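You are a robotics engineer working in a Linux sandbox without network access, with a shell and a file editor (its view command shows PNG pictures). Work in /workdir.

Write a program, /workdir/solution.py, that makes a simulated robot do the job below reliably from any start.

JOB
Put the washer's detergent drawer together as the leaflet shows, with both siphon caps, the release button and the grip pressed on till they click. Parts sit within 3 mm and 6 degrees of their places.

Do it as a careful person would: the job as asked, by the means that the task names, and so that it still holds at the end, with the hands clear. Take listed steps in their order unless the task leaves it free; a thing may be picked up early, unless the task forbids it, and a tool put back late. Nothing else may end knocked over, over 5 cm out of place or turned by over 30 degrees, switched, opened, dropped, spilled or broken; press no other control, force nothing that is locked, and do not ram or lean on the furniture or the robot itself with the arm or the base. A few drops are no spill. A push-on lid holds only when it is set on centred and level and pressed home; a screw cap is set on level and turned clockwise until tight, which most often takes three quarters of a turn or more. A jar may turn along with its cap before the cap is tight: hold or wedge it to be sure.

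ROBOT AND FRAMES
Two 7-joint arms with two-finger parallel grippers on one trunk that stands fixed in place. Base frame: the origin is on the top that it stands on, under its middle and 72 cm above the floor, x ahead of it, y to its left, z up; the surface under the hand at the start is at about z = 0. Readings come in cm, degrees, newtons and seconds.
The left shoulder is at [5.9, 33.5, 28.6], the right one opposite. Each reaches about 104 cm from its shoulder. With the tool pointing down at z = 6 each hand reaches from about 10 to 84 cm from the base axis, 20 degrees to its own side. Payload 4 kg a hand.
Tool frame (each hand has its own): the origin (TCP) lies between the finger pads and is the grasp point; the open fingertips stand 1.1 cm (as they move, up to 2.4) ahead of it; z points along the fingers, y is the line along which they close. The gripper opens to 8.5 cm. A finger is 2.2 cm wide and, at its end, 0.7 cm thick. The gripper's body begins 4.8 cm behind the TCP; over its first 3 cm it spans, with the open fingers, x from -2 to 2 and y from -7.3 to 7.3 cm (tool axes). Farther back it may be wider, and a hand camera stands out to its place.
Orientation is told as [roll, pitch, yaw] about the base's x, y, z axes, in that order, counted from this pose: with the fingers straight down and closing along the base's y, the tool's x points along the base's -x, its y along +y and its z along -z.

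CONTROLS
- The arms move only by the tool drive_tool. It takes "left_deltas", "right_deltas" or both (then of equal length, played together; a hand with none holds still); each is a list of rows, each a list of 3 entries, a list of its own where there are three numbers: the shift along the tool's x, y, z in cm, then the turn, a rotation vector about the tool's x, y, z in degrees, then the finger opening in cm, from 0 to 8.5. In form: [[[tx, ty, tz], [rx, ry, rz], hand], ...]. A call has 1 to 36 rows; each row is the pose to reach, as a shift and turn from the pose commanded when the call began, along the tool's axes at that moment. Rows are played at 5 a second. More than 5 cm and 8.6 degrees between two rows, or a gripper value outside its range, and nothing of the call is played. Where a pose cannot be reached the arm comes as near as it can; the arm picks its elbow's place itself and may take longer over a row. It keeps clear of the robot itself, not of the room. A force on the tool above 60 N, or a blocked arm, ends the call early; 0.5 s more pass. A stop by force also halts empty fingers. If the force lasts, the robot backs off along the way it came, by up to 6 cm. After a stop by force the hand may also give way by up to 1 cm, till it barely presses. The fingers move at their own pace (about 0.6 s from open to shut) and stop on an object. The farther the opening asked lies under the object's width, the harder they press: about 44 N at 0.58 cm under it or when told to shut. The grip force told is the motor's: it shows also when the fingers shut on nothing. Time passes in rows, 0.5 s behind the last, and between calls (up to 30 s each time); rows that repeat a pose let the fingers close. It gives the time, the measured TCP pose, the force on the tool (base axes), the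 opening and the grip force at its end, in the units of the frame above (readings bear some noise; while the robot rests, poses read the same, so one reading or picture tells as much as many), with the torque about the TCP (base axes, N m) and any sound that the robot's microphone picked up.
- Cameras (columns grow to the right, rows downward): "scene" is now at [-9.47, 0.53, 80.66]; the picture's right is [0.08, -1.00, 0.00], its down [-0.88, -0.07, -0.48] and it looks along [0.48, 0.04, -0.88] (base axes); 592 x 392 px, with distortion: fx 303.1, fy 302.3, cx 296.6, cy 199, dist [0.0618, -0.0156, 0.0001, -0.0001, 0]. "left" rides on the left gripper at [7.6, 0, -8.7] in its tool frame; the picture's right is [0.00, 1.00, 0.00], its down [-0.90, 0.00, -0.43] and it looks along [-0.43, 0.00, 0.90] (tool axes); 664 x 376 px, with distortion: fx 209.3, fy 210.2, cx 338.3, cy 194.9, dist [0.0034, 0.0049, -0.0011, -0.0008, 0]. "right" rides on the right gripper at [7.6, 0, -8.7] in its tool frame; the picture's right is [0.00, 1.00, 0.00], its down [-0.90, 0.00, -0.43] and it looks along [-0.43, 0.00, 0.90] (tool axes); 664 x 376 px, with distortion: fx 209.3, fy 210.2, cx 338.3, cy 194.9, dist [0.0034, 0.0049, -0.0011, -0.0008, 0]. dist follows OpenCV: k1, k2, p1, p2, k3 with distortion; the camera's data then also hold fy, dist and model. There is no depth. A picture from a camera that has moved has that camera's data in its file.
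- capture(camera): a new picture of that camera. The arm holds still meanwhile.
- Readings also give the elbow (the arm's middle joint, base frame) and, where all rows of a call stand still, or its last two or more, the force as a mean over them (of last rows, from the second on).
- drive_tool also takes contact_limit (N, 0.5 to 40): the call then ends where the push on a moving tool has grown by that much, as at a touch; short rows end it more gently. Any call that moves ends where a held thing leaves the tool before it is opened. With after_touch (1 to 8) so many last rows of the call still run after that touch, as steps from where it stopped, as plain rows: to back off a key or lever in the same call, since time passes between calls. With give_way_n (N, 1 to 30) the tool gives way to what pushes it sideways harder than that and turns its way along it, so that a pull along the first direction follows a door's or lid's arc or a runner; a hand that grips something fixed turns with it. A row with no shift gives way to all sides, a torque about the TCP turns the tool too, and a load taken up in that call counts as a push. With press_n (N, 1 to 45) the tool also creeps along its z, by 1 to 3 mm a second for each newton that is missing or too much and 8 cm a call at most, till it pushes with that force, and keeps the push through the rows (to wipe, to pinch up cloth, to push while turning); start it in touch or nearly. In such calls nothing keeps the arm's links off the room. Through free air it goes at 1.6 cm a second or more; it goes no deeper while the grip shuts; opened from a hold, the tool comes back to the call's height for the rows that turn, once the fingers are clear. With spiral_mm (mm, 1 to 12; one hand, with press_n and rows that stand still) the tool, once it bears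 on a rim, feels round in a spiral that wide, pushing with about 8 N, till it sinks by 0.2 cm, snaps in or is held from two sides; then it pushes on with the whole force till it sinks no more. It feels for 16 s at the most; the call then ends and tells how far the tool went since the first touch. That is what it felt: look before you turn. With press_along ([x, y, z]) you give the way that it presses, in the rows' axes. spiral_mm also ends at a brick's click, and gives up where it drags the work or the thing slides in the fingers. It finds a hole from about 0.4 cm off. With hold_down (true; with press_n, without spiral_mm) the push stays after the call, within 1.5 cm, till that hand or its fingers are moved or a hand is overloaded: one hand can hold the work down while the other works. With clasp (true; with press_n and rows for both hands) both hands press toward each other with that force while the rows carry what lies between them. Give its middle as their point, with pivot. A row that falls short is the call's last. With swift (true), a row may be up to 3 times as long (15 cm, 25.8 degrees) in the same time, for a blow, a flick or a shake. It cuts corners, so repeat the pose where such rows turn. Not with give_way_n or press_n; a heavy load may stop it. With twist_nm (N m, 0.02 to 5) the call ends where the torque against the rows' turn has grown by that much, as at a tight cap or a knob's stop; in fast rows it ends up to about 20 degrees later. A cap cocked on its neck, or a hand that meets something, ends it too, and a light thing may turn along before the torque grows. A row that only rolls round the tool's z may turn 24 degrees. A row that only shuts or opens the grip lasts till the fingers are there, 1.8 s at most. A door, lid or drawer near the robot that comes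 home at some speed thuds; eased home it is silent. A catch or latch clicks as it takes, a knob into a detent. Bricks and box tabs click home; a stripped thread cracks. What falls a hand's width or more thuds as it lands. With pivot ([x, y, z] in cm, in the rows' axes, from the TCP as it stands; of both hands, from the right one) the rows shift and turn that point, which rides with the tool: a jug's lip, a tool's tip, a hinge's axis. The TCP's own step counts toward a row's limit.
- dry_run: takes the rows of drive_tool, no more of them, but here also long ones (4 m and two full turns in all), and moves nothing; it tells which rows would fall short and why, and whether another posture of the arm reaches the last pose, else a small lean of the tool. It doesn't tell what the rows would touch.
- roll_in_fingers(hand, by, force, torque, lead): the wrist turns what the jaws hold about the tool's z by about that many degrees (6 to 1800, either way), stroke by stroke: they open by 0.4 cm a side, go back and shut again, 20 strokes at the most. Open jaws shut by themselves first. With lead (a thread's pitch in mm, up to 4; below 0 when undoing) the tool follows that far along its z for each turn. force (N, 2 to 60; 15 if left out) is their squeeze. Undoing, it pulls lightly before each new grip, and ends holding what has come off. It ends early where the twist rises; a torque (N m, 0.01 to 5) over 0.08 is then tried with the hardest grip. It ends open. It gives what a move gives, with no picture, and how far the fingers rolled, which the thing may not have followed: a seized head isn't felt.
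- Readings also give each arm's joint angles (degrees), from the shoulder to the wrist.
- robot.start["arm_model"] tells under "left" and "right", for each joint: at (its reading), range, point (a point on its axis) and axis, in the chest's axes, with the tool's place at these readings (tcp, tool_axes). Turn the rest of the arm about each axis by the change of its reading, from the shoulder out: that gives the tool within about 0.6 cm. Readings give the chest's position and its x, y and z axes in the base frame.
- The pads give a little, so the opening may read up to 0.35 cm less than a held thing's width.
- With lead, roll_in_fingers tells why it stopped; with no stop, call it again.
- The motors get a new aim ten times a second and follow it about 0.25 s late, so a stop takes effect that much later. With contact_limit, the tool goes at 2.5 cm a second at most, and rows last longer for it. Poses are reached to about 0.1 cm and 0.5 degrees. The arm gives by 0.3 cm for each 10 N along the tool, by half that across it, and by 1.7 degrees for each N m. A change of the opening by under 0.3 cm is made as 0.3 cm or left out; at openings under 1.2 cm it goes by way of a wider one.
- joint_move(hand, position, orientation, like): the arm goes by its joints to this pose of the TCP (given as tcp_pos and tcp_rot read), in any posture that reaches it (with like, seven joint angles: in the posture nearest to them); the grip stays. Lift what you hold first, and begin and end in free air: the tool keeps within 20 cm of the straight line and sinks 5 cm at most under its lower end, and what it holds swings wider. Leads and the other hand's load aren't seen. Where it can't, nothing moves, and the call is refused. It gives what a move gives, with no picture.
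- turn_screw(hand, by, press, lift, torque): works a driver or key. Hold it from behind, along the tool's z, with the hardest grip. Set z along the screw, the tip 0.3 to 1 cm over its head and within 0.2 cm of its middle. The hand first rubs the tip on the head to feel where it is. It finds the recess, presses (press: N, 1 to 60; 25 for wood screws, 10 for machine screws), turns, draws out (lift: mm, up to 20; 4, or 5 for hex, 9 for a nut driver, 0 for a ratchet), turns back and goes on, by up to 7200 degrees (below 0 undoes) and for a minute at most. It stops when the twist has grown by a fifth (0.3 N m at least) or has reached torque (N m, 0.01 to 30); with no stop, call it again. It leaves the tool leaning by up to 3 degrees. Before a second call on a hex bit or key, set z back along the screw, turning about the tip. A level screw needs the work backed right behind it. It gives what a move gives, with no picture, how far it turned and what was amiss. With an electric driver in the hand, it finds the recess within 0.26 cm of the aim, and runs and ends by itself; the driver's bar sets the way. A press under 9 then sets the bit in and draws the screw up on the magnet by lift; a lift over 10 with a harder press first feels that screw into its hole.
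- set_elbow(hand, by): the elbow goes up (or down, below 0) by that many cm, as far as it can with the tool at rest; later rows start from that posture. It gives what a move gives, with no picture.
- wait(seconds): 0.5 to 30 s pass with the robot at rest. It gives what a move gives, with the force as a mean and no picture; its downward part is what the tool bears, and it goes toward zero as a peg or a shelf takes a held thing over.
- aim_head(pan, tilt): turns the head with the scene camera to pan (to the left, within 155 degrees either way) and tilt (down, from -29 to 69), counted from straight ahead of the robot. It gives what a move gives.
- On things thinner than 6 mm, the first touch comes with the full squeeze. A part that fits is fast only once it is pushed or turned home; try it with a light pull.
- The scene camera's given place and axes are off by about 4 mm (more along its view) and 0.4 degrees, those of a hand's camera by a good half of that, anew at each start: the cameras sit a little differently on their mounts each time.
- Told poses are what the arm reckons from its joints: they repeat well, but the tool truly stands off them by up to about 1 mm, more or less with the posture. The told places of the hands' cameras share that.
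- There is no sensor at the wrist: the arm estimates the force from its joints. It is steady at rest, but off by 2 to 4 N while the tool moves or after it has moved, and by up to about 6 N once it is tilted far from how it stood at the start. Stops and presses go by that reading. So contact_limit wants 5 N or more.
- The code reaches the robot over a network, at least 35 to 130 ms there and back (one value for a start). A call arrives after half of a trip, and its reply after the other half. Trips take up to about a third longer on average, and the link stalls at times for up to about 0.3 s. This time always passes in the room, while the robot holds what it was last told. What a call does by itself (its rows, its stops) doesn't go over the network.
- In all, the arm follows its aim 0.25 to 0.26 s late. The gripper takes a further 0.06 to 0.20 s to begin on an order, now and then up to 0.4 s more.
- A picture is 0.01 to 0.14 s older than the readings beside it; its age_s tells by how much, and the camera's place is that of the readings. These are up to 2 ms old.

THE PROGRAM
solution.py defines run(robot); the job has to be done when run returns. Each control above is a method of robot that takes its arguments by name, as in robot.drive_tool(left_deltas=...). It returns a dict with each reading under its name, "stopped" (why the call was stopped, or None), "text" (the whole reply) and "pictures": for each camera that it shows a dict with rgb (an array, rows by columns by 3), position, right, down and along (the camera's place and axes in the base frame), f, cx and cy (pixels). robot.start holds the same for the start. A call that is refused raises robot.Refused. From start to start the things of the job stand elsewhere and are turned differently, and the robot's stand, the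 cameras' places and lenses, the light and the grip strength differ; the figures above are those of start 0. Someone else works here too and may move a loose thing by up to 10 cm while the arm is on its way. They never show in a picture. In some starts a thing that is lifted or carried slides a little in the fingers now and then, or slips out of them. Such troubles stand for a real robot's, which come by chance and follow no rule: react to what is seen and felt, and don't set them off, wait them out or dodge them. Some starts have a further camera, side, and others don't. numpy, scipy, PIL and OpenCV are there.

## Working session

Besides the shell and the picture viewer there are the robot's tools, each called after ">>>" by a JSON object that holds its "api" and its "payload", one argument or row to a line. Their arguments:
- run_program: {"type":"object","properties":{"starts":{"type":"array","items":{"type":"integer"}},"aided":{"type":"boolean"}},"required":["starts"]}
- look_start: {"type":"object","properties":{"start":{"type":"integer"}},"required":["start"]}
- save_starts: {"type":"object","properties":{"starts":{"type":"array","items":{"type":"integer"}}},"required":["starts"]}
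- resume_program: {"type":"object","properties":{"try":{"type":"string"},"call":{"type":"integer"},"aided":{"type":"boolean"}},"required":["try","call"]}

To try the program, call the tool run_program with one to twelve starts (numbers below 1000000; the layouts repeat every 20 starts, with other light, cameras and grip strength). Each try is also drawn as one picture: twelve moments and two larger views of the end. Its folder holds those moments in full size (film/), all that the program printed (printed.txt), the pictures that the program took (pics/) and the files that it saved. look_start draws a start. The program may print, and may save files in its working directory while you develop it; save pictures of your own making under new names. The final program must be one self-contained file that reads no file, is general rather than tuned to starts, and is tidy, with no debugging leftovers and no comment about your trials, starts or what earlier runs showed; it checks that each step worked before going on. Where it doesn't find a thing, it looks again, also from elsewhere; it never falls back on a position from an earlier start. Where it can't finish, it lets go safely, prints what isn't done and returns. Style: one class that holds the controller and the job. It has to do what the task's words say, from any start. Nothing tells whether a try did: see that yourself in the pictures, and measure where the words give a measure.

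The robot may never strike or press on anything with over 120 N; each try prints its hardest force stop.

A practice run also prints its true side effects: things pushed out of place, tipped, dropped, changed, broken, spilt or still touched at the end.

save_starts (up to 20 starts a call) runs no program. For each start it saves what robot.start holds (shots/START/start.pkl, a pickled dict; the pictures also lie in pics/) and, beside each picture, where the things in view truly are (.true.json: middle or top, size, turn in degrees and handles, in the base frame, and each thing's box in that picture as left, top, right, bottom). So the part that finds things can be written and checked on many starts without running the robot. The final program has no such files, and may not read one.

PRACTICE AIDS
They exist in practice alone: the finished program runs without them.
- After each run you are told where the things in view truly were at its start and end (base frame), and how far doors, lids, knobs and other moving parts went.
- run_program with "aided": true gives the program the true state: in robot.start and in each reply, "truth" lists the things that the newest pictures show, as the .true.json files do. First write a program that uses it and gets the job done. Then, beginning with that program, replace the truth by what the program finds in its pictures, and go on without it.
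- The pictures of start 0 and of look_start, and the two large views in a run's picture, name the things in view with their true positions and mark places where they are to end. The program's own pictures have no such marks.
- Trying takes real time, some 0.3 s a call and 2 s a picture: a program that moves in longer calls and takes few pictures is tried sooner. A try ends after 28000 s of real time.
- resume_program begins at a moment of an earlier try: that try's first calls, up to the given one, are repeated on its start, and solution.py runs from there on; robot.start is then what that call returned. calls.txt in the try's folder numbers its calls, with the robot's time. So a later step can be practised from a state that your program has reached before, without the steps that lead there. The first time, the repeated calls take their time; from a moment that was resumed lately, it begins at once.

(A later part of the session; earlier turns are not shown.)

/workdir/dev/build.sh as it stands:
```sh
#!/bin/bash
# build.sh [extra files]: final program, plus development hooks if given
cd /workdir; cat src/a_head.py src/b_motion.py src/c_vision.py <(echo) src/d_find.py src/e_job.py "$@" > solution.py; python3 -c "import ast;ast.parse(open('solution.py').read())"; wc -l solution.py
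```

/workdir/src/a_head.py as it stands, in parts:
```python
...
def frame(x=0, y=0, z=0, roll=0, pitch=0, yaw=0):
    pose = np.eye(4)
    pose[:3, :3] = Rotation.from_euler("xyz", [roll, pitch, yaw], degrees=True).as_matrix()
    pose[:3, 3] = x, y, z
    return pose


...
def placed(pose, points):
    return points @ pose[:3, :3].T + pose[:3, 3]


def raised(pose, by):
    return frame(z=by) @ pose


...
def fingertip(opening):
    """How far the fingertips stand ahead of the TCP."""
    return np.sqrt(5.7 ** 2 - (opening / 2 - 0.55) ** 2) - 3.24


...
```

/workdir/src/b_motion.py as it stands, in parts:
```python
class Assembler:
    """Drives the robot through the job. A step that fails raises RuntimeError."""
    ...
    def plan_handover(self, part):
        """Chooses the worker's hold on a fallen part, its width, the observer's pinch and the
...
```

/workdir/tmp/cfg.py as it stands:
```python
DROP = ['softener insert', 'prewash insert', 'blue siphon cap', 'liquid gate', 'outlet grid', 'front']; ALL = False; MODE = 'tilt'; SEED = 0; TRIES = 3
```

```bash
cd /workdir && cat src/c_vision.py src/d_find.py
```

```text
    # ---------------------------------------------------------------- pictures

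    def look(self, hand):
        """A new picture of that hand's camera, with what is needed to measure in it."""
        picture = self.robot.capture(camera=hand)["pictures"][hand]
        told = frame(*picture["position"])
        axes = np.transpose([picture["right"], picture["down"], picture["along"]])
        told[:3, :3] = Rotation.from_matrix(axes).as_matrix()
        image = np.asarray(picture["rgb"], np.float32)
        return SimpleNamespace(
            hand=hand, lens=picture, image=image, glare=0, told=told, pose=told @ self.mount[hand],
            edges=self.edge_field(image), colours=self.colour_names(image),
            grippers=[(gripper(self.state[h + "_width"]), self.tool(h)) for h in SIDE])

    @staticmethod
    def edge_field(image):
        """At each pixel the direction of its edge as a doubled angle, longer for a clear edge."""
        smooth = cv2.GaussianBlur(image, (0, 0), 0.7)
        dx, dy = (cv2.Sobel(smooth, -1, *order, scale=1 / 8) for order in ((1, 0), (0, 1)))
        xx, yy, xy = (cv2.transform(v, np.ones((1, 3))) for v in (dx * dx, dy * dy, dx * dy))
        return np.dstack([xx - yy, 2 * xy]) / (xx + yy + 12 ** 2)[..., None]

    @staticmethod
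    def colour_names(image):
        """At each pixel the number of the nearest colour, balanced by the work board."""
        image = cv2.GaussianBlur(image, (0, 0), 0.7)
        bluish = image[(image[..., 2] > 1.25 * image[..., 0]) & (image[..., 2] > 50)]
        if len(bluish) > 5000:
            gain = TINTS["board"][0] / np.median(bluish[::7], axis=0)
            image = np.where(image > 250, 250, image * gain.astype(np.float32))
        traits = np.float32([[1, 0, 0.22], [-1, -1, 0.22], [0, 1, 0.22]])
        tints = np.log(np.float32(sum(TINTS.values(), [])) + 12) @ traits
        numbers = np.repeat(np.arange(len(TINTS)), [len(t) for t in TINTS.values()])
        likeness = np.log(image.reshape(-1, 3) + 12) @ (traits @ tints.T) - (tints ** 2).sum(1) / 2
        return numbers[likeness.argmax(1)].reshape(image.shape[:2])

    @staticmethod
    def coloured(view, colour):
        return np.float32([name in colour.split(", ") for name in TINTS])[view.colours]

    @staticmethod
    def project(view, points):
        """The pixels of the points, and whether they lie in the picture."""
        x, y, z = np.moveaxis(placed(inv(view.pose), points), -1, 0)
        x, y = x / np.maximum(z, 0.5), y / np.maximum(z, 0.5)
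        lens, r = view.lens, x * x + y * y
        k1, k2, p1, p2, k3 = lens.get("dist", np.zeros(5))
        radial = 1 + r * (k1 + r * (k2 + r * k3))
        u = lens["f"] * (x * radial + 2 * p1 * x * y + p2 * (r + 2 * x * x)) + lens["cx"]
        v = lens.get("fy", lens["f"]) * (y * radial + 2 * p2 * x * y + p1 * (r + 2 * y * y))
        pixels = np.stack([u, v + lens["cy"]], -1)
        limit = np.subtract(view.image.shape[1::-1], 5)
        return pixels, (z > 2) & (r < 4) & ((pixels > 4) & (pixels < limit)).all(-1)

    @staticmethod
    def sample(image, pixels, smoothing=cv2.INTER_LINEAR):
        return cv2.remap(image, np.float32(pixels), None, smoothing)

    def hidden(self, view, points, solids):
        mask = np.zeros(len(points), bool)
        for shape, pose in solids:
            back, rest = inv(pose), np.flatnonzero(~mask)
            mask[rest] = crosses(shape, placed(back, points[rest]), placed(back, view.pose[:3, 3]))
        return mask

    def outline(self, part, pose, view, most=10000):
        """The part's edges as the view shows them at that pose: points, pixels and normals."""
        shape = part.shape
        sight = placed(inv(pose), view.pose[:3, 3]) - shape.point
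        a, b = (shape.face_a * sight).sum(1), (shape.face_b * sight).sum(1)
        chosen = np.flatnonzero((a * b < 0) | (a > 0) & (b > 0) & (shape.radius < 0.2))
        stride = len(chosen) // most + 1
        chosen = chosen[::stride]
        out = unit(abs(b[:, None]) * shape.face_a + abs(a[:, None]) * shape.face_b)[chosen]
        local = shape.point[chosen] + shape.radius[chosen, None] * out
        points = placed(pose, local)
        pixels, keep = self.project(view, points)
        ahead = placed(pose, local + (shape.along * shape.length[:, None])[chosen])
        way = self.project(view, ahead)[0] - pixels
        solids = [(shape, pose)] + view.grippers
        solids += [(p.shape, p.pose) for p in self.located() if p is not part]
        keep[keep] = ~self.hidden(view, placed(pose, local + 0.03 * out)[keep], solids)
        return SimpleNamespace(points=points[keep], pixels=pixels[keep],
                               normals=unit(way[keep])[:, ::-1] * (-1, 1),
                               weights=stride * np.minimum(norm(way[keep], axis=1), 4) / 4)

    def edge_offsets(self, view, line, reach):
        """How far along each normal the picture has an edge, how clear that edge is, and which
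        way an overexposed side of it has pushed it."""
        steps = np.arange(-reach - 1, reach + 1.01, 0.25)
        track = line.pixels[:, None] + steps[:, None] * line.normals[:, None]
        beside = line.normals[:, None, ::-1] * (-1, 1)
        profile = sum(self.sample(view.image, track + k * beside, cv2.INTER_CUBIC)
                      for k in (-1, 0, 1)) / 3
        slope = norm(profile[:, 4:] - profile[:, :-4], axis=2)
        before, here, after, steps = slope[:, :-2], slope[:, 1:-1], slope[:, 2:], steps[3:-3]
        peaks = here * (here >= before) * (here > after)
        best = (peaks * np.exp(-1.4 * (steps / reach) ** 2)).argmax(1)
        at = np.arange(len(best)), best
        bend = np.minimum(before[at] - 2 * here[at] + after[at], -1e-3)
        offsets = steps[best] + np.clip((before[at] - after[at]) / bend, -1, 1) / 8
        sides = [profile[at[0], np.clip(best + 3 + k, 0, len(steps) + 5)].mean(1) for k in (-5, 5)]
        glare = np.clip((np.array(sides) - 200) / 50, 0, 1)
        return offsets, np.clip((peaks[at] - 5) / 20, 0, 1), glare[0] - glare[1]

    # ---------------------------------------------------------------- measuring

    def sweep(self, part, poses, shifts, views, blur):
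        """Tries each pose with each shift; gives the one that lies best on the part's edges."""
        fields = []
        for view in views:
            near_colour = cv2.dilate(self.coloured(view, part.colour), np.ones((5, 5)))
            field = view.edges * (0.35 + 0.65 * near_colour[..., None])
            fields.append(cv2.GaussianBlur(field, (0, 0), blur))
        best = -np.inf, None
        for pose in poses:
            scores, total = np.zeros(len(shifts)), 10
            for view, field in zip(views, fields):
                line = self.outline(part, pose, view, most=450)
                if len(line.points):
                    x, y = line.normals.T
                    wanted = np.c_[x * x - y * y, 2 * x * y] * line.weights[:, None]
                    pixels = self.project(view, line.points + shifts[:, None])[0]
                    scores += self.sample(field, pixels).reshape(len(shifts), -1) @ wanted.ravel()
                    total += line.weights.sum()
            if scores.max() / total > best[0]:
                best = scores.max() / total, frame(*shifts[scores.argmax()]) @ pose
        return best

    def edge_equations(self, part, pivot, view, reach):
        """For each point of the outline: how it moves in the picture with the part, the camera
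        and glare, how far it has to move, its weight and how clear its edge is."""
        line = self.outline(part, part.pose, view)
        if not len(line.points):
            return np.zeros((0, 16))
        local = placed(inv(view.pose), line.points)
        inward = -(line.normals * local[:, :2]).sum(1) / local[:, 2]
        pull = np.c_[line.normals, inward] * view.lens["f"] / local[:, 2:]
        with_camera = -np.c_[pull, np.radians(np.cross(local, pull))]
        pull = pull @ view.pose[:3, :3].T @ pivot[:3, :3]
        with_part = np.c_[pull, np.radians(np.cross(placed(inv(pivot), line.points), pull))]
        offsets, clearness, glare = self.edge_offsets(view, line, reach)
        offsets -= view.glare * glare
        return np.c_[with_part, with_camera, glare, offsets, line.weights, clearness]

    @staticmethod
    def agreement(slopes, weights, agree):
        """The share of an outline that lies on edges; low if that fixes only one direction."""
        ways = unit(slopes)
        found, whole = (ways.T * weights * agree) @ ways, (ways.T * weights) @ ways + np.eye(3)
        shares = np.sort(np.linalg.eigvals(np.linalg.solve(whole, found)).real.clip(0))
        return np.sqrt(shares[1] * shares[2])

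    def fit(self, views, free, calibrate=None, reaches=(2.5, 2, 1.5, 1.5)):
        """Moves parts and cameras till the outlines lie on the edges; notes each part's match.

        free lists (part, pivot, play): the part may shift and turn by that much in that frame.
        calibrate names a hand whose camera mount is fitted too.
        """
        originals, views = views, [copy(view) for view in views]
        plays = [play for _, _, play in free] + [VIEW_PLAY] * len(views) + [MOUNT_PLAY]
        stiffness = 1 / np.r_[np.ravel(plays), [GLARE_PLAY] * len(views)] ** 2
        moved = np.zeros(len(stiffness))
        for reach in reaches:
            table = []
            for (k, (part, pivot, _)), (n, view) in product(enumerate(free), enumerate(views)):
                rows = self.edge_equations(part, pivot, view, reach)
                slopes = np.zeros((len(rows), len(plays), 6))
                slopes[:, k], slopes[:, len(free) + n] = rows[:, :6], rows[:, 6:12]
                slopes[:, -1] = rows[:, 6:12] * (view.hand == calibrate)
                table.append(np.c_[slopes.reshape(-1, 6 * len(plays)),
                                   rows[:, 12:13] * np.eye(len(views))[n],
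                                   rows[:, 13:], [k] * len(rows)])
            table = np.vstack(table)
            slopes, (offsets, weights, clearness, owners) = table[:, :-4], table[:, -4:].T
            step = np.zeros(len(moved))
            for _ in range(6):
                agree = clearness / (1 + ((offsets - slopes @ step) / (0.5 * reach)) ** 2) ** 2
                weighted = slopes.T * (2 * weights * agree)
                step = np.linalg.solve(weighted @ slopes + np.diag(stiffness),
                                       weighted @ offsets - stiffness * moved)
            moved += step
            *changes, remount = map(from_step, step[:-len(views)].reshape(-1, 6))
            for k, (part, pivot, _) in enumerate(free):
                part.pose = pivot @ changes[k] @ inv(pivot) @ part.pose
                own = owners == k
                part.match = self.agreement(slopes[own, 6 * k:6 * k + 3], weights[own], agree[own])
            for view, change, glare in zip(views, changes[len(free):], step[-len(views):]):
                view.pose = view.pose @ change @ (remount if view.hand == calibrate else np.eye(4))
                view.glare += glare
            if calibrate:
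                self.mount[calibrate] = self.mount[calibrate] @ remount
        for view in originals:
            view.pose = view.told @ self.mount[view.hand]
    # ---------------------------------------------------------------- finding

    def colour_map(self, part, colour, heights, views):
        """Over the table: the share of the lines of sight through these heights that show the
        colour, leaving out what other parts and the hands cover."""
        shown, seen = 0, 0.5
        for view in views:
            free = np.ones(view.colours.shape, np.float32)
            covers = [placed(p.pose, p.shape.hull) for p in self.located() if p is not part]
            covers += [placed(pose, np.array(list(product(*zip(low, high)))))
                       for shape, pose in view.grippers for low, high in zip(shape.low, shape.high)]
            for points in covers:
                if placed(inv(view.pose), points)[:, 2].min() > 0.5:
                    pixels = np.clip(self.project(view, points)[0], -5000, 5000)
                    cv2.fillConvexPoly(free, cv2.convexHull(np.int32(pixels)), 0)
            layers = np.dstack([free * self.coloured(view, colour), free])
            for height in heights:
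                pixels, inside = self.project(view, TABLE + (0, 0, height))
                values = self.sample(layers, pixels) * inside[..., None]
                shown, seen = shown + values[..., 0], seen + values[..., 1]
        return np.float32(shown / seen)

    def likely_places(self, part, views):
        """The places where the part's colour stands out most, and whether each is on the board."""
        board = np.uint8(self.colour_map(part, "board", [BOARD_TOP], views) > 0.4)
        rims = cv2.findContours(board, cv2.RETR_EXTERNAL, cv2.CHAIN_APPROX_SIMPLE)[0]
        board[:] = 0
        if rims:
            cv2.fillConvexPoly(board, cv2.convexHull(max(rims, key=cv2.contourArea)), 1)
        heights = BOARD_TOP + part.shape.top * np.array([0.4, 0.65, 0.9])
        share = (0.3 + 0.7 * board) * self.colour_map(part, part.colour, heights, views) ** 2
        size = norm(part.shape.half[:2])
        blob = cv2.GaussianBlur(share, (0, 0), size) - cv2.GaussianBlur(share, (0, 0), 2 * size)
        peaks = (blob == cv2.dilate(blob, np.ones((9, 9)))) & (blob > max(0.3 * blob.max(), 0.01))
        order = np.argsort(-blob[peaks])[:3]
        return zip(TABLE[peaks][order] + (0, 0, BOARD_TOP), board[peaks][order])

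    def home_in(self, part, views, reach, turn):
        """Sweeps a standing part about its pose in ever finer steps, then fits it."""
        size, step = norm(part.shape.half[:2]), max(reach / 6, 0.2)
        distance = min(norm(view.pose[:3, 3] - part.pose[:3, 3]) for view in views)
        while step > 0.1:
            turn_step = np.degrees(step / size)
            turns = spread(turn if part.repeat else 0, turn_step)
            shifts = np.array(list(product(spread(reach, step), spread(reach, step), [0])))
            part.pose = self.sweep(part, [part.pose @ frame(yaw=t) for t in turns], shifts, views,
                                   blur=0.6 * step * views[0].lens["f"] / distance)[1]
            reach, turn, step = 2.4 * step, 1.6 * turn_step, 0.4 * step
        self.fit(views, [(part, part.pose, STANDING_PLAY)])

    def likeness(self, part, views):
        """The match of a fitted part, lessened as far as its inside does not show its colour."""
        points = placed(part.pose, part.shape.core[:300])
        solids = [(p.shape, p.pose) for p in self.located() if p is not part]
        shown, seen = 0, 20
        for view in views:
            pixels, keep = self.project(view, points)
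            keep &= ~self.hidden(view, points, solids + view.grippers)
            shown += self.sample(self.coloured(view, part.colour), pixels[None])[0, keep].sum()
            seen += keep.sum()
        return part.match * min(1, 0.2 + shown / seen)

    def apart(self, part, gap):
        """1 if the part, as posed, keeps that gap from the others; 0 if much of it does not."""
        points = placed(part.pose, part.shape.core)
        ends = points + gap * unit(NOISE[:len(points)])
        near = sum(crosses(p.shape, placed(inv(p.pose), points), placed(inv(p.pose), ends))
                   for p in self.located() if p is not part and part is not self.body)
        return max(0, 1 - 4 * np.mean(near))

    def locate(self, part, views):
        """Measures a standing part where it was, and looks for it all over the table.

        Tells whether it was found; if not, it has no pose.
        """
        guesses, before = [(FOUND, None)], part.pose
        if before is not None:
            self.home_in(part, views, reach=1.2, turn=5)
            guesses.append((1.15 * self.likeness(part, views), part.pose))
        for place, on_board in self.likely_places(part, views):
            for half_turn in range(1 + (before is None and part.repeat == 360)):
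                part.pose = frame(yaw=180 * half_turn) if before is None else before.copy()
                part.pose[:3, 3] = place
                self.home_in(part, views, reach=1 + 0.25 * norm(part.shape.half[:2]), turn=90)
                score = self.likeness(part, views) * self.apart(part, 0.6) * (1 if on_board else 0.5)
                guesses.append((score, part.pose))
        part.match, part.pose = max(guesses, key=lambda guess: guess[0])
        return part.pose is not None

    def tour(self, poses):
        views = []
        self.rise(WORKER)
        for pose in poses:
            self.travel(WORKER, pose, OPEN)
            views.append(self.look(WORKER))
        return views

    def find_body(self):
        for poses in (WIDE_TOUR, CLOSE_TOUR):
            views = self.tour(poses)
            if self.locate(self.body, views):
                self.reseat()
                return views
        raise RuntimeError("the body was not found")

    def note_free_spot(self, views):
        """Notes the widest bare place on the board that both hands reach."""
        bare = np.uint8(self.colour_map(None, "board", [BOARD_TOP], views) > 0.4)
        room = cv2.distanceTransform(bare, cv2.DIST_L2, 5) / 2
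        room -= 0.15 * norm(TABLE[..., :2] - (30, 0), axis=2)
        self.spot = TABLE[np.unravel_index(room.argmax(), room.shape)]

    def colour_volume(self, part, views):
        """For each cell of the space over the table: how far all views show the part's colour."""
        cells, shown, seen = SPACE.reshape(-1, 3), 0, 1
        solids = [(p.shape, p.pose) for p in self.located() if p is not part]
        for view in views:
            near = np.flatnonzero(norm(cells[:, :2] - view.pose[:2, 3], axis=1) < 24)
            pixels, inside = self.project(view, cells[near])
            near, (u, v) = near[inside], np.int32(pixels[inside].round()).T
            free = ~self.hidden(view, cells[near], solids + view.grippers)
            colour = self.coloured(view, part.colour)[v, u]
            shown = shown + np.bincount(near, free * colour, len(cells))
            seen = seen + np.bincount(near, free, len(cells))
        return np.float32(shown / seen).reshape(SPACE.shape[:3]) ** 2

    def tumble(self, part, volume, count=3000):
        """Tries the part in the volume at random, ever more finely; gives its best poses."""
        shape = part.shape
        shell = NOISE[:100] / abs(NOISE[:100]).max(1, keepdims=True) * (shape.half + 1)
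        points = np.vstack([shape.core[:100] - shape.middle, shell])
        weights = np.repeat([0.01, -0.006], 100)
        size = norm(shape.half)
        blobs = gaussian_filter(volume, 0.7 * size) - gaussian_filter(volume, 1.5 * size)
        odds = np.float64(blobs.clip(1e-6).ravel()) ** 2
        places = self.chance.choice(SPACE.reshape(-1, 3), count, p=odds / odds.sum())
        turns, scores = Rotation.random(count, self.chance).as_matrix(), np.full(count, -1.0)
        for scale in np.geomspace(1.5, 0.1, 60):
            shifts, spins = self.chance.normal(0, scale / 2, (2, count, 3))
            tried = places + shifts, Rotation.from_rotvec(1.5 * spins / size).as_matrix() @ turns
            cells = (points @ tried[1].swapaxes(1, 2) + tried[0][:, None] - SPACE[0, 0, 0]) * 2
            results = map_coordinates(volume, np.moveaxis(cells, 2, 0), order=1) @ weights
            better = results > scores
            places[better], turns[better], scores[better] = (v[better] for v in (*tried, results))
        poses = []
        for k in np.argsort(-scores)[:1000]:
            pose = frame(*places[k] - turns[k] @ shape.middle)
            pose[:3, :3] = turns[k]
            if len(poses) < 40 and not any(self.alike(part, pose, other, 1, 20) for other in poses):
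                poses.append(pose)
        return poses

    @staticmethod
    def alike(part, one, other, distance, angle):
        """Whether two poses of the part are the same, apart from turns that don't show."""
        error = inv(one) @ other
        across = {0: 1, 180: abs(error[0, 0]), 360: error[0, 0]}[part.repeat]
        return norm(error[:3, 3]) < distance and min(across, error[2, 2]) > np.cos(np.radians(angle))

    def search(self, part):
        """Looks for a lost part from close by, wherever and however it may lie."""
        part.pose, views = None, self.tour(CLOSE_TOUR)
        self.note_free_spot(views)
        guesses = [(FOUND, None)]
        for part.pose in [self.seat(part)] + self.tumble(part, self.colour_volume(part, views)):
            middle = part.pose @ frame(*part.shape.middle)
            near = sorted(views, key=lambda view: norm(view.pose[:3, 3] - middle[:3, 3]))[:5]
            self.fit(near, [(part, middle, LOOSE_PLAY)], reaches=(6, 4, 3, 2, 1.5, 1.5))
            guesses.append((self.likeness(part, near) * self.apart(part, 0.01), part.pose))
        part.match, part.pose = max(guesses, key=lambda guess: guess[0])
        if part.pose is None:
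            raise RuntimeError("it was not found")

    def measure_held(self, part):
        """Measures how the part sits in the fingers and where its seat is, with both cameras."""
        views, tool = [self.look(hand) for hand in SIDE], self.tool(WORKER)
        part.pose = before = tool @ from_step(part.slide) @ inv(part.grasp)
        self.home_in(self.body, views, reach=1.2, turn=5)
        if self.body.match < CLEAR and not self.locate(self.body, views):
            raise RuntimeError("the body is out of sight")
        self.body.pose = standing(self.body.pose)
        self.reseat()
        twists = spread(12 if len(part.shape.rods) and part.repeat else 0, 4)
        poses = [tool @ frame(pitch=pitch, yaw=twist) @ inv(tool) @ before
                 for pitch, twist in product(spread(18, 3), twists)]
        shifts = np.array(list(product(spread(1.5, 0.15), [0], spread(2.1, 0.15) + 1.5)))
        slid = self.sweep(part, poses, shifts @ tool[:3, :3].T, views, blur=1.2)[1]
        matches = []
        for part.pose in (before, slid):
            self.fit(views, [(part, tool, HELD_PLAY)])
            matches.append(self.likeness(part, views))
        part.pose = slid if matches[1] > 1.1 * matches[0] else before
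        self.fit_together(part, tool, HELD_PLAY, views)
        part.slide = to_step(inv(tool) @ part.pose @ part.grasp) * (1, 0, 1, 0, 1, len(twists) > 1)
        if part.match < FOUND:
            raise RuntimeError("it can't be made out in the fingers")
        return self.seat(part) @ inv(part.pose) @ tool

    def fit_together(self, part, pivot, play, views):
        free = [(part, pivot, play), (self.body, self.body.pose, STANDING_PLAY)]
        if part.base is not self.body:
            free.append((part.base, part.base.pose, SEATED_PLAY))
        self.fit(views, free)
```

```bash
cd /workdir && cat src/e_job.py; cat dev/replay.py; cat dev/stats.py
```

```text
    # ---------------------------------------------------------------- the job

    def get_ready(self):
        """Finds the body, sets both cameras right on it and notes where the parts stand."""
        for hand in (OBSERVER, WORKER):
            self.swing(hand, REST[hand])
        survey, body = self.find_body(), self.body
        for hand, yaws, distance, elevation, play in (
                (WORKER, (90, 180, 260), 23, 64.5, STANDING_PLAY),
                (OBSERVER, (135, 90), 28, 35, FIXED_PLAY)):
            views = [view for view in survey if view.hand == hand]
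            for yaw in yaws:
                self.point_camera(hand, body.pose[:3, 3] + (0, 0, 4), distance, yaw, elevation)
                views.append(self.look(hand))
            self.fit(views, [(body, body.pose, play)], hand, reaches=(8, 6, 4, 3, 2, 1.5, 1.5))
        for part in sorted(self.parts, key=lambda part: -norm(part.shape.half)):
            self.locate(part, survey)
        self.note_free_spot(survey)

    def come_over(self, part, target):
        """Brings the open hand to where its fingers point at the target from just above."""
        top = max(self.ceiling(part, target, target, 7.5), placed(part.pose, part.shape.hull)[:, 2].max())
        above = backed(target, (target[2, 3] - top - 3.2) / target[2, 2])
        self.rise(WORKER)
        self.travel(WORKER, at_height(above, TRAVEL_HEIGHT), OPEN)
        self.drive(WORKER, above)

    def stand_up(self, part):
        """Takes a fallen part as it lies and passes it to the other hand, which stands it up."""
        hold, width, pinch, meeting = self.plan_handover(part)
        self.come_over(part, part.pose @ hold)
        self.grasp(WORKER, part.pose @ hold, width)
        self.rise(WORKER)
        if meeting is None:
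            self.set_down(WORKER, self.tool(WORKER))
            raise RuntimeError("it had to be laid on a free place first")
        self.swing(WORKER, meeting @ hold)
        self.swing(OBSERVER, backed(meeting @ pinch, 8))
        part.pose = meeting
        self.fit([self.look(hand) for hand in SIDE], [(part, meeting @ hold, HELD_PLAY)], reaches=(5, 4, 3, 2, 1.5))
        self.grasp(OBSERVER, part.pose @ pinch, part.pinch[3])
        self.let_go(WORKER, 8)
        self.swing(WORKER, REST[WORKER])
        poses = [frame(*self.spot[:2], BOARD_TOP, yaw=turn) for turn in range(0, 360, part.repeat or 30)]
        part.pose = min(poses, key=lambda pose: self.strain(OBSERVER, pose @ pinch))
        part.pose = frame(*self.spot[:2] - (part.pose @ pinch)[:2, 3]) @ part.pose
        self.set_down(OBSERVER, part.pose @ pinch)
        self.rest(OBSERVER)

    def pick(self, part):
        """Comes over the part, following it if it is moved, takes it and lifts it."""
        self.plan_grasp(part)
        for _ in range(5):
            before = part.pose @ part.grasp
            self.come_over(part, before)
            if not self.locate(part, [self.look(WORKER)]):
                raise RuntimeError("it is not where it was")
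            self.plan_grasp(part)
            change = to_step(inv(before) @ part.pose @ part.grasp)
            if norm(change[:3]) < 1 and norm(change[3:]) < 10:
                break
        else:
            raise RuntimeError("it can't be measured")
        self.grasp(WORKER, part.pose @ part.grasp, part.pinch[3])
        part.slide = to_step(inv(self.tool(WORKER)) @ part.pose @ part.grasp) * (1, 0, 1, 0, 0, 0)
        self.drive(WORKER, part.pose @ frame(z=2) @ part.grasp, step=1)

    def carry(self, part):
        """Takes the part over its seat, low, but clear of the others even if it slides."""
        start, end = part.pose, self.seat(part)
        height = self.ceiling(part, start, end, norm(part.shape.half[:2]) + 1.5) + 3
        self.drive(WORKER, at_height(start, max(height, start[2, 3] + 3)) @ part.grasp, step=3)
        self.drive(WORKER, at_height(end, height) @ part.grasp)
        self.watch(part)

    def insert(self, part):
        """Lowers the part till it rests on its seat; where it meets a rim, it tries anew."""
        goal = self.measure_held(part)
        self.drive(WORKER, at_height(goal, self.tool(WORKER)[2, 3]))
        for peck in PECKS:
            self.feel(WORKER, raised(goal, part.entry + 0.8), step=1)
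            goal = self.measure_held(part)
            aside = frame(*self.seat(part)[:3, :2] @ peck) @ goal
            self.drive(WORKER, raised(aside, part.entry + 0.35))
            touched = (self.feel(WORKER, raised(aside, part.entry - 0.6), step=0.25)
                       or self.feel(WORKER, raised(aside, -0.6)))
            if self.clicked or touched and abs(self.tool(WORKER)[2, 3] - goal[2, 3]) < 0.45:
                return
            self.drive(WORKER, raised(self.tool(WORKER), 0.5))
            self.drive(WORKER, raised(aside, part.entry + 1.2), step=1.5)
        raise RuntimeError("it does not go in")

    def press(self, part):
        """Presses on the part's top with the shut fingertips, harder till it clicks."""
        tips = self.seat(part) @ frame(z=part.shape.top)
        tips[:3, :3] = (self.seat(part) @ part.grasp)[:3, :3]
        target = backed(tips, fingertip(0))
        self.drive(WORKER, raised(target, 1.2), opening=0, hold=3)
        self.feel(WORKER, raised(target, -0.5), step=0.25)
        for force in (25, 35, 45):
            if not self.clicked:
                self.drive(WORKER, hold=8, press_n=force,
                           press_along=(-self.tool(WORKER)[2, :3]).tolist())
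        self.drive(WORKER, raised(target, 3), step=1.5)
        if not self.clicked:
            raise RuntimeError("it did not click")

    def check(self, part):
        """Looks whether the part sits on its seat."""
        self.drive(WORKER, opening=OPEN, hold=2)
        views = [self.look(hand) for hand in SIDE]
        part.pose = self.seat(part)
        self.fit_together(part, part.pose, SEATED_PLAY, views)
        if self.likeness(part, views) < FOUND or not self.alike(part, self.seat(part), part.pose, 0.5, 6):
            raise RuntimeError("it is not on its seat")

    def put_on(self, part):
        self.rest(OBSERVER)
        if self.body.pose is None:
            self.find_body()
        if part.pose is None:
            self.search(part)
        if self.alike(part, self.seat(part), part.pose, 0.5, 6):
            self.plan_grasp(part)
            self.come_over(part, self.seat(part) @ part.grasp)
        else:
            if tilt(part.pose) > 25:
                self.stand_up(part)
            self.pick(part)
            self.carry(part)
            self.insert(part)
            self.let_go(WORKER, part.shape.top - part.pinch[1] + 2)
        if not part.clicks:
            self.check(part)
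        elif not self.clicked:
            self.press(part)
        part.seated = True
        self.reseat()
        self.rise(WORKER)

    def free_hands(self):
        """Frees both hands after a failed step; what they still hold goes on the free spot."""
        for hand in SIDE:
            if hand not in self.held or len(self.held) > 1:
                self.let_go(hand, 3 if self.tool(hand)[2, 3] < 25 else 0)
                self.rise(hand)
                self.swing(hand, REST[hand])
        for hand in list(self.held):
            self.rise(hand)
            self.set_down(hand, frame(yaw=180) @ DOWN)

    def assemble(self):
        self.get_ready()
        for part in self.parts:
            self.clicked = False
            for _ in range(6):
                try:
                    self.free_hands() if _ else None
                    self.put_on(part)
                    break
                except (RuntimeError, self.robot.Refused) as trouble:
                    print(f"Trouble with the {part.name}: {trouble}.")
                    part.pose = None
            else:
                raise RuntimeError(f"the {part.name} could not be put on")

    def run(self):
        try:
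            self.assemble()
            print("The drawer is put together.")
        except (RuntimeError, self.robot.Refused) as trouble:
            missing = ", ".join(part.name for part in self.parts if not part.seated)
            print(f"Not done, as {trouble}. Not put on: {missing}.")
            self.free_hands()
        self.rest(OBSERVER)


def run(robot):
    Assembler(robot).run()
"""replays a logged try through the present code: python3 dev/replay.py RUN [last call]"""
import os,sys,pickle
os.environ['OPENBLAS_NUM_THREADS']='1'
src=lambda n:open('/workdir/src/'+n).read()
exec(src('a_head.py')+src('b_motion.py')+src('c_vision.py')+'\n'+src('d_find.py')+src('e_job.py')+open('/workdir/dev/hooks.py').read())
np.set_printoptions(precision=2,suppress=True,linewidth=220); cv2.setNumThreads(1)
class End(Exception): pass
class Replay:
    class Refused(Exception): pass
    def __init__(s,run,last=10**9): s.all=pickle.load(open(f'/workdir/runs/{run}/log.pkl','rb')); s.start=s.all[0][2]; s.log=[0]; s.last=last
    def __getattr__(s,name):
        def call(**kw):
            i=len(s.log)
            if i>=len(s.all) or i>s.last or s.all[i][0]!=name or set(kw)!=set(s.all[i][1]): raise End(i)
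            s.log.append(0); o=dict(s.all[i][2])
            if 'pictures' in o: o['pictures']={c:dict(p,rgb=cv2.imdecode(p['png'],1)) for c,p in o['pictures'].items()}
            return o
        return call
VIEWS=[]
hook('look',lambda s,o,h:(setattr(o,'n',len(s.robot.log)-1),VIEWS.append(o)))
def replay(run,last=10**9):
    del NOTES[:],VIEWS[:]; s=Assembler(Replay(run,last))
    try: s.assemble()
    except End as e: NOTES.append('END %s of %d'%(e,len(s.robot.all)))
    except RuntimeError as e: NOTES.append('FAIL %s'%e)
    return s
def draw(s,view,parts,z=2,crop=None):
    a=cv2.resize(view.image.astype('u1')[...,::-1].copy(),None,fx=z,fy=z,interpolation=cv2.INTER_CUBIC)
    for p in parts:
        if p.pose is None: continue
        l=s.outline(p,p.pose,view)
        if not len(l.points): continue
        o,c,g=s.edge_offsets(view,l,1.5)
        for u,oo,cc in zip(l.pixels,o,c): cv2.circle(a,tuple((((u+.5)*z-.5)*8).round().astype(int)),7,(255,0,255) if cc<.3 else (0,255,0) if abs(oo)<.6 else (0,0,255),-1,cv2.LINE_AA,3)
    if crop is not None:
        u=s.project(view,np.array([crop[0]],float))[0][0]*z; a=cv2.getRectSubPix(a,(crop[1],crop[2]),tuple(map(float,u.round()+.5)))
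    return a[::-1,::-1].copy()
def tile(ims,cols):
    while len(ims)%cols: ims.append(ims[0]*0)
    cv2.imwrite('/workdir/tmp/a.png',np.vstack([np.hstack(ims[r:r+cols]) for r in range(0,len(ims),cols)]))
if __name__=='__main__':
    s=replay(sys.argv[1],*map(int,sys.argv[2:])); print('\n'.join(NOTES))
"""margins over the notes of a batch: python3 dev/stats.py 014"""
import glob,re,sys,numpy as np
T={}
for f in sorted(glob.glob(f'/workdir/runs/{sys.argv[1]}*/notes.txt')):
    seen={}
    for l in open(f):
        m=re.search(r' (held|check|locate) (\D+) (?:(\d) )?([\d.]+) (?:\[(.*?)\]|None)(?: body ([\d.]+))?',l)
        if 'RAISED' in l and 'put_on' in l: print(f.split('/')[-2],l.strip()[:110])
        if not m: continue
        kind=m[1]+(m[3] or ''); T.setdefault(m[2],{}).setdefault(kind,[]).append(float(m[4]))
        if m[6]: T[m[2]].setdefault('body',[]).append(float(m[6]))
        if m[1]=='held':
            v=[float(x) for x in m[5].split()]
            if abs(v[2])>.35 or abs(v[4])>4 or abs(v[0])>.3 and m[2]!='grip': seen[m[2][:6]]=(v[0],v[2],v[4],v[5])
        if m[1]=='check':
            v=np.array([float(x) for x in m[5].split()]); T[m[2]].setdefault('-err',[]).append(-np.linalg.norm(v[:3]))
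    if seen: print(f.split('/')[-2],'slides',seen)
for n,d in T.items(): print('%-10s'%n[:10],' '.join('%s %.2f'%(k,min(v)) for k,v in d.items()))
```

```bash
cd /workdir && cat > dev/h1.py <<'EOF'
"""offline check of plan_handover"""
import os,time
os.environ['OPENBLAS_NUM_THREADS']='1'
src=lambda n:open('/workdir/src/'+n).read()
exec(src('a_head.py')+src('b_motion.py')+src('c_vision.py')+'\n'+src('d_find.py')+src('e_job.py'))
np.set_printoptions(precision=2,suppress=True,linewidth=220)
class R: start={'left_tcp_pos':[33,34,30],'left_tcp_rot':[0,0,180],'right_tcp_pos':[24,-32,35],'right_tcp_rot':[0,0,90]}
s=Assembler(R()); s.body.pose=frame(27,13.5,.9)
for p in s.parts:
    if p.name in ('yellow siphon cap','outlet grid','bleach insert'): continue
    for rp in ((90,0),(0,90),(180,0),(-90,0)):
        pose=frame(30,-8,0,*rp,30); pose=raised(pose,.9-placed(pose,p.shape.hull)[:,2].min()); p.pose=pose
        t=time.process_time()
        try:
            h,w,pin,m=s.plan_handover(p)
            print('%-10s'%p.name[:10],rp,'w %.2f'%w,'tool z',(pose@h)[:3,2],'tip z %.2f'%((pose@h@frame(z=fingertip(w)))[2,3]),*(('NO',) if m is None else ('L',(m@h)[:3,2],(m@h)[:3,0],'R',(m@pin)[:3,0])),'%.1fs'%(time.process_time()-t))
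        except RuntimeError as e: print(p.name,rp,e)
    p.pose=None
EOF
python3 dev/h1.py; dev/build.sh dev/hooks.py
```

```text
softener i (90, 0) w 6.40 tool z [ 0.  0. -1.] tip z 4.69 L [-0.   -0.71 -0.71] [ 0.   -0.71  0.71] R [ 1. -0. -0.] 0.6s
softener i (0, 90) w 4.05 tool z [ 0.  0. -1.] tip z 6.17 L [-0.   -0.71 -0.71] [-1.  0. -0.] R [0.   0.71 0.71] 0.4s
softener i (180, 0) w 6.40 tool z [ 0.  0. -1.] tip z 4.76 L [ 0. -1.  0.] [-0.  0.  1.] R [-1. -0. -0.] 0.4s
softener i (-90, 0) w 6.40 tool z [ 0. -0. -1.] tip z 8.28 L [ 0.   -0.71 -0.71] [-0.    0.71 -0.71] R [1. 0. 0.] 0.6s
prewash in (90, 0) w 6.44 tool z [ 0.  0. -1.] tip z 1.24 L [-0.   -0.71 -0.71] [ 0.   -0.71  0.71] R [-0.   -0.71 -0.71] 0.6s
prewash in (0, 90) w 5.08 tool z [-0.  0. -1.] tip z 6.12 L [-0.   -0.71 -0.71] [-0.   -0.71  0.71] R [ 1. -0.  0.] 0.6s
prewash in (180, 0) w 6.44 tool z [ 0.  0. -1.] tip z 5.05 L [ 0. -1.  0.] [-0.  0.  1.] R [ 0. -0. -1.] 0.6s
prewash in (-90, 0) w 6.44 tool z [ 0. -0. -1.] tip z 3.64 L [ 0.   -0.71 -0.71] [-0.    0.71 -0.71] R [0.   0.71 0.71] 0.6s
blue sipho (90, 0) w 2.09 tool z [ 0.  0. -1.] tip z 1.09 L [-0.   -0.71 -0.71] [ 0.   -0.71  0.71] R [0.87 0.35 0.35] 1.9s
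blue sipho (0, 90) w 2.07 tool z [-0.  0. -1.] tip z 0.90 L [-0.   -0.71 -0.71] [-0.   -0.71  0.71] R [-0.   -0.71 -0.71] 1.9s
blue sipho (180, 0) w 2.12 tool z [ 0.  0. -1.] tip z 4.06 L [ 0. -1.  0.] [-0.  0.  1.] R [ 0. -0. -1.] 1.2s
blue sipho (-90, 0) w 2.12 tool z [ 0. -0. -1.] tip z 0.90 L [ 0.   -0.71 -0.71] [-0.    0.71 -0.71] R [1. 0. 0.] 1.9s
liquid gat (90, 0) w 6.40 tool z [ 0.  0. -1.] tip z 0.90 L [-0.   -0.71 -0.71] [ 0.   -0.71  0.71] R [ 1. -0. -0.] 0.7s
liquid gat (0, 90) w 0.40 tool z [-0.  0. -1.] tip z 4.94 L [-0.   -0.71 -0.71] [-0.   -0.71  0.71] R [0.   0.71 0.71] 0.7s
liquid gat (180, 0) w 6.40 tool z [ 0.  0. -1.] tip z 2.78 L [ 0. -1.  0.] [-0.  0.  1.] R [-1. -0. -0.] 0.6s
liquid gat (-90, 0) w 6.40 tool z [ 0. -0. -1.] tip z 0.90 L [ 0.   -0.71 -0.71] [-0.    0.71 -0.71] R [1. 0. 0.] 0.7s
release bu (90, 0) w 2.71 tool z [ 0.  0. -1.] tip z 1.50 L [-0.   -0.71 -0.71] [ 0.   -0.71  0.71] R [ 1. -0. -0.] 2.1s
release bu (0, 90) w 2.71 tool z [-0.  0. -1.] tip z 1.65 L [-0.   -0.71 -0.71] [-0.   -0.71  0.71] R [ 1. -0.  0.] 1.9s
release bu (180, 0) w 1.72 tool z [ 0.  0. -1.] tip z 2.62 L [ 0. -1.  0.] [-0.  0.  1.] R [ 0.87  0.   -0.5 ] 1.1s
release bu (-90, 0) w 2.71 tool z [ 0. -0. -1.] tip z 1.21 L [ 0.   -0.71 -0.71] [-0.    0.71 -0.71] R [1. 0. 0.] 1.8s
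front      (90, 0) w 6.40 tool z [ 0. -0. -1.] tip z 1.07 L [-0.   -0.71 -0.71] [ 1. -0. -0.] R [ 1. -0. -0.] 0.3s
front      (0, 90) w 1.20 tool z [-0.  0. -1.] tip z 15.41 L [-0.   -0.71 -0.71] [-0.   -0.71  0.71] R [0.   0.71 0.71] 0.4s
front      (180, 0) w 1.20 tool z [ 0. -0. -1.] tip z 5.71 L [-0. -1. -0.] [ 0. -0.  1.] R [-0.  0. -1.] 0.3s
front      (-90, 0) w 6.40 tool z [-0.  0. -1.] tip z 0.90 L [ 0.   -0.71 -0.71] [1. 0. 0.] R [1. 0. 0.] 0.3s
grip       (90, 0) w 1.50 tool z [ 0. -0. -1.] tip z 1.67 L [-0.   -0.71 -0.71] [ 1. -0. -0.] R [ 1. -0. -0.] 0.4s
grip       (0, 90) w 2.20 tool z [-0.  0. -1.] tip z 9.08 L [-0.   -0.71 -0.71] [-0.   -0.71  0.71] R [0.   0.71 0.71] 0.6s
grip       (180, 0) w 2.20 tool z [ 0. -0. -1.] tip z 1.40 L [-0. -1. -0.] [ 0. -0.  1.] R [-0.  0. -1.] 0.4s
grip       (-90, 0) w 1.50 tool z [-0.  0. -1.] tip z 1.19 L [ 0.   -0.71 -0.71] [1. 0. 0.] R [1. 0. 0.] 0.4s
1116 solution.py<string>:483: UserWarning: Optimal rotation is not uniquely or poorly defined for the given sets of vectors.
```

>>> {"api": "run_program", "payload": {
  "starts": [57]
}}

```text
start 57: the program ran to its end; ended at 422 s after 295 calls; force stops 0; side effects: none; picture: runs/016_start57/film.png
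truly, at the start (base frame, cm): softener insert middle [40.7, 30.5, 3.7], turned -90.0 degrees; bleach insert middle [40.7, 13.0, 3.7], turned -90.0 degrees; prewash insert middle [40.7, -16.5, 4.0], turned -90.0 degrees; liquid gate middle [30.5, -14.0, 4.2], turned -90.0 degrees; outlet grid middle [30.5, -20.0, 4.2], turned -90.0 degrees; dispenser front middle [26.3, 33.0, 4.7], turned -90.0 degrees; blue siphon cap middle [41.0, 21.5, 3.3], turned -90.0 degrees; yellow siphon cap middle [41.0, 4.8, 3.3], turned -90.0 degrees; release button middle [21.5, -17.0, 2.5], turned -90.0 degrees; dispenser grip middle [36.5, 40.0, 1.8], turned -90.0 degrees; blue sun tee middle [52.7, -38.1, 3.5], its own corners (two of the hem, then the upper outer ends) [[43.5, -35.9, 0.5], [61.7, -34.0, 0.6], [57.6, -37.5, 0.5], [48.8, -39.3, 0.5]], the middle of its top edge [59.1, -41.1, 1.5], 19% lying open; laundry tray middle [52.5, -37.0, 2.5], turned -180.0 degrees; detergent drawer leaflet middle [57.5, 10.0, 13.3], turned -90.0 degrees; dispenser body middle [27.0, 14.0, 3.4], turned -90.0 degrees; blue work board middle [31.5, 10.0, 1.1], turned -90.0 degrees; folded orange tee middle [53.5, 56.6, 4.0], turned -89.0 degrees
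truly, at the end (base frame, cm): softener insert middle [30.5, 19.8, 4.1], turned -90.0 degrees; bleach insert middle [30.5, 11.9, 4.1], turned -90.0 degrees; prewash insert middle [23.7, 21.5, 4.4], turned -90.0 degrees; liquid gate middle [23.7, 12.9, 4.6], turned -90.0 degrees; outlet grid middle [23.7, 5.9, 4.6], turned -90.0 degrees; dispenser front middle [27.0, 25.7, 4.9], turned -90.0 degrees; blue siphon cap middle [30.5, 19.8, 5.7], turned -90.0 degrees; yellow siphon cap middle [30.5, 11.9, 5.7], turned -89.0 degrees; release button middle [30.5, 5.5, 5.5], turned -92.0 degrees; dispenser grip middle [27.0, 26.3, 8.5], turned -90.0 degrees; dispenser body middle [27.1, 14.0, 3.4], turned -90.0 degrees; blue work board middle [31.5, 10.0, 1.1], turned -90.0 degrees; detergent drawer leaflet middle [57.5, 10.0, 13.3], turned -90.0 degrees; folded orange tee middle [53.5, 56.6, 4.0], turned -89.0 degrees; blue sun tee middle [52.7, -38.1, 3.5], its own corners (two of the hem, then the upper outer ends) [[43.5, -35.9, 0.5], [61.7, -34.0, 0.6], [57.6, -37.5, 0.5], [48.8, -39.3, 0.5]], the middle of its top edge [59.1, -41.1, 1.5], 19% lying open; folded yellow tee middle [54.5, 57.0, 1.9], turned -91.0 degrees
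The drawer is put together.
cpu 44 pecks {}
```

```bash
cd /workdir && grep -E "RAISED|search|handover|stood" runs/016_start57/notes.txt | cut -c1-200; dev/build.sh dev/hooks.py dev/drops.py tmp/cfg.py
```

```text
1153 solution.py
```

>>> {"api": "run_program", "payload": {
  "starts": [21]
}}

```text
start 21: the program crashed; ended at 676 s after 347 calls; force stops 0; side effects: dd gate is still touched; picture: runs/017_start21/film.png
truly, at the start (base frame, cm): softener insert middle [40.7, 30.5, 3.7], turned -90.0 degrees; bleach insert middle [40.7, 13.0, 3.7], turned -90.0 degrees; prewash insert middle [40.7, -16.5, 4.0], turned -90.0 degrees; liquid gate middle [30.5, -14.0, 4.2], turned -90.0 degrees; outlet grid middle [30.5, -20.0, 4.2], turned -90.0 degrees; dispenser front middle [26.3, 33.0, 4.7], turned -90.0 degrees; blue siphon cap middle [41.0, 21.5, 3.3], turned -90.0 degrees; yellow siphon cap middle [41.0, 4.8, 3.3], turned -90.0 degrees; release button middle [21.5, -17.0, 2.5], turned -90.0 degrees; dispenser grip middle [36.5, 40.0, 1.8], turned -90.0 degrees; detergent drawer leaflet middle [57.4, 13.8, 13.3], turned -90.0 degrees; blue sun tee middle [52.7, -38.1, 3.5], its own corners (two of the hem, then the upper outer ends) [[43.5, -35.9, 0.5], [61.7, -34.0, 0.6], [57.6, -37.5, 0.5], [48.8, -39.3, 0.5]], the middle of its top edge [59.1, -41.1, 1.5], 19% lying open; laundry tray middle [52.5, -37.0, 2.5], turned -180.0 degrees; dispenser body middle [27.0, 14.0, 3.4], turned -90.0 degrees; blue work board middle [31.5, 10.0, 1.1], turned -90.0 degrees
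truly, at the end (base frame, cm): softener insert middle [29.7, -2.5, 3.7], turned -1.0 degrees; bleach insert middle [40.7, 13.0, 3.7], turned -90.0 degrees; prewash insert middle [38.5, -10.0, 4.0], turned 90.0 degrees; liquid gate middle [37.1, -3.9, 21.0], turned -90.0 degrees; outlet grid middle [30.5, -20.0, 4.2], turned -90.0 degrees; dispenser front middle [26.3, 33.0, 4.7], turned -90.0 degrees; blue siphon cap middle [41.0, 21.5, 3.3], turned -90.0 degrees; yellow siphon cap middle [41.0, 4.8, 3.3], turned -90.0 degrees; release button middle [21.5, -17.0, 2.5], turned -90.0 degrees; dispenser grip middle [36.5, 40.0, 1.8], turned -90.0 degrees; blue work board middle [31.5, 10.0, 1.1], turned -90.0 degrees; dispenser body middle [27.0, 14.0, 3.4], turned -90.0 degrees; detergent drawer leaflet middle [58.7, 14.2, 13.3], turned -87.0 degrees; blue sun tee middle [52.7, -38.1, 3.5], its own corners (two of the hem, then the upper outer ends) [[43.5, -35.9, 0.5], [61.7, -34.0, 0.6], [57.6, -37.5, 0.5], [48.8, -39.3, 0.5]], the middle of its top edge [59.1, -41.1, 1.5], 19% lying open; laundry tray middle [52.5, -37.0, 2.5], turned -180.0 degrees
s blocked; the commanded pose is now the measured one. Not put on: softener insert, bleach insert, prewash insert, blue siphon cap, yellow siphon cap, liquid gate, outlet grid, release button, front, grip.
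cpu 142 pecks {}
Traceback (most recent call last):
  File "solution.py", line 1059, in run
    self.assemble()
    ~~~~~~~~~~~~~^^
  File "solution.py", line 1150, in assemble
    else: s.free_hands()
          ~~~~~~~~~~~~^^
  File "solution.py", line 1035, in free_hands
    self.let_go(hand, 3 if self.tool(hand)[2, 3] < 25 else 0)
    ~~~~~~~~~~~^^^^^^^^^^^^^^^^^^^^^^^^^^^^^^^^^^^^^^^^^^^^^^
  File "solution.py", line 400, in let_go
    self.drive(hand, backed(self.tool(hand), distance), step=2)
    ~~~~~~~~~~^^^^^^^^^^^^^^^^^^^^^^^^^^^^^^^^^^^^^^^^^^^^^^^^^
  File "solution.py", line 322, in drive
    raise RuntimeError(f"the {hand} hand was stopped: {stopped}")
RuntimeError: the right hand was stopped: stopped in row 2 (right hand): the arm was blocked; the commanded pose is now the measured one

During handling of the above exception, another exception occurred:

Traceback (most recent call last):
  File "solution.py", line 1110, in run
    try: Assembler(rec).run()
         ~~~~~~~~~~~~~~~~~~^^
  File "solution.py", line 1064, in run
    self.free_hands()
    ~~~~~~~~~~~~~~~^^
  File "solution.py", line 1040, in free_hands
    self.set_down(hand, frame(yaw=180) @ DOWN)
    ~~~~~~~~~~~~~^^^^^^^^^^^^^^^^^^^^^^^^^^^^^
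  File "solution.py", line 405, in set_down
    self.swing(hand, above)
    ~~~~~~~~~~^^^^^^^^^^^^^
  File "solution.py", line 360, in swing
    self.state = self.robot.joint_move(hand=hand, position=target[:3, 3].tolist(),
                 ~~~~~~~~~~~~~~~~~~~~~^^^^^^^^^^^^^^^^^^^^^^^^^^^^^^^^^^^^^^^^^^^^
  File "solution.py", line 1085, in call
    out = getattr(s.r, name)(**kw); s.keep(name, kw, out); return out
Refused: it found no way there; nothing moved
```

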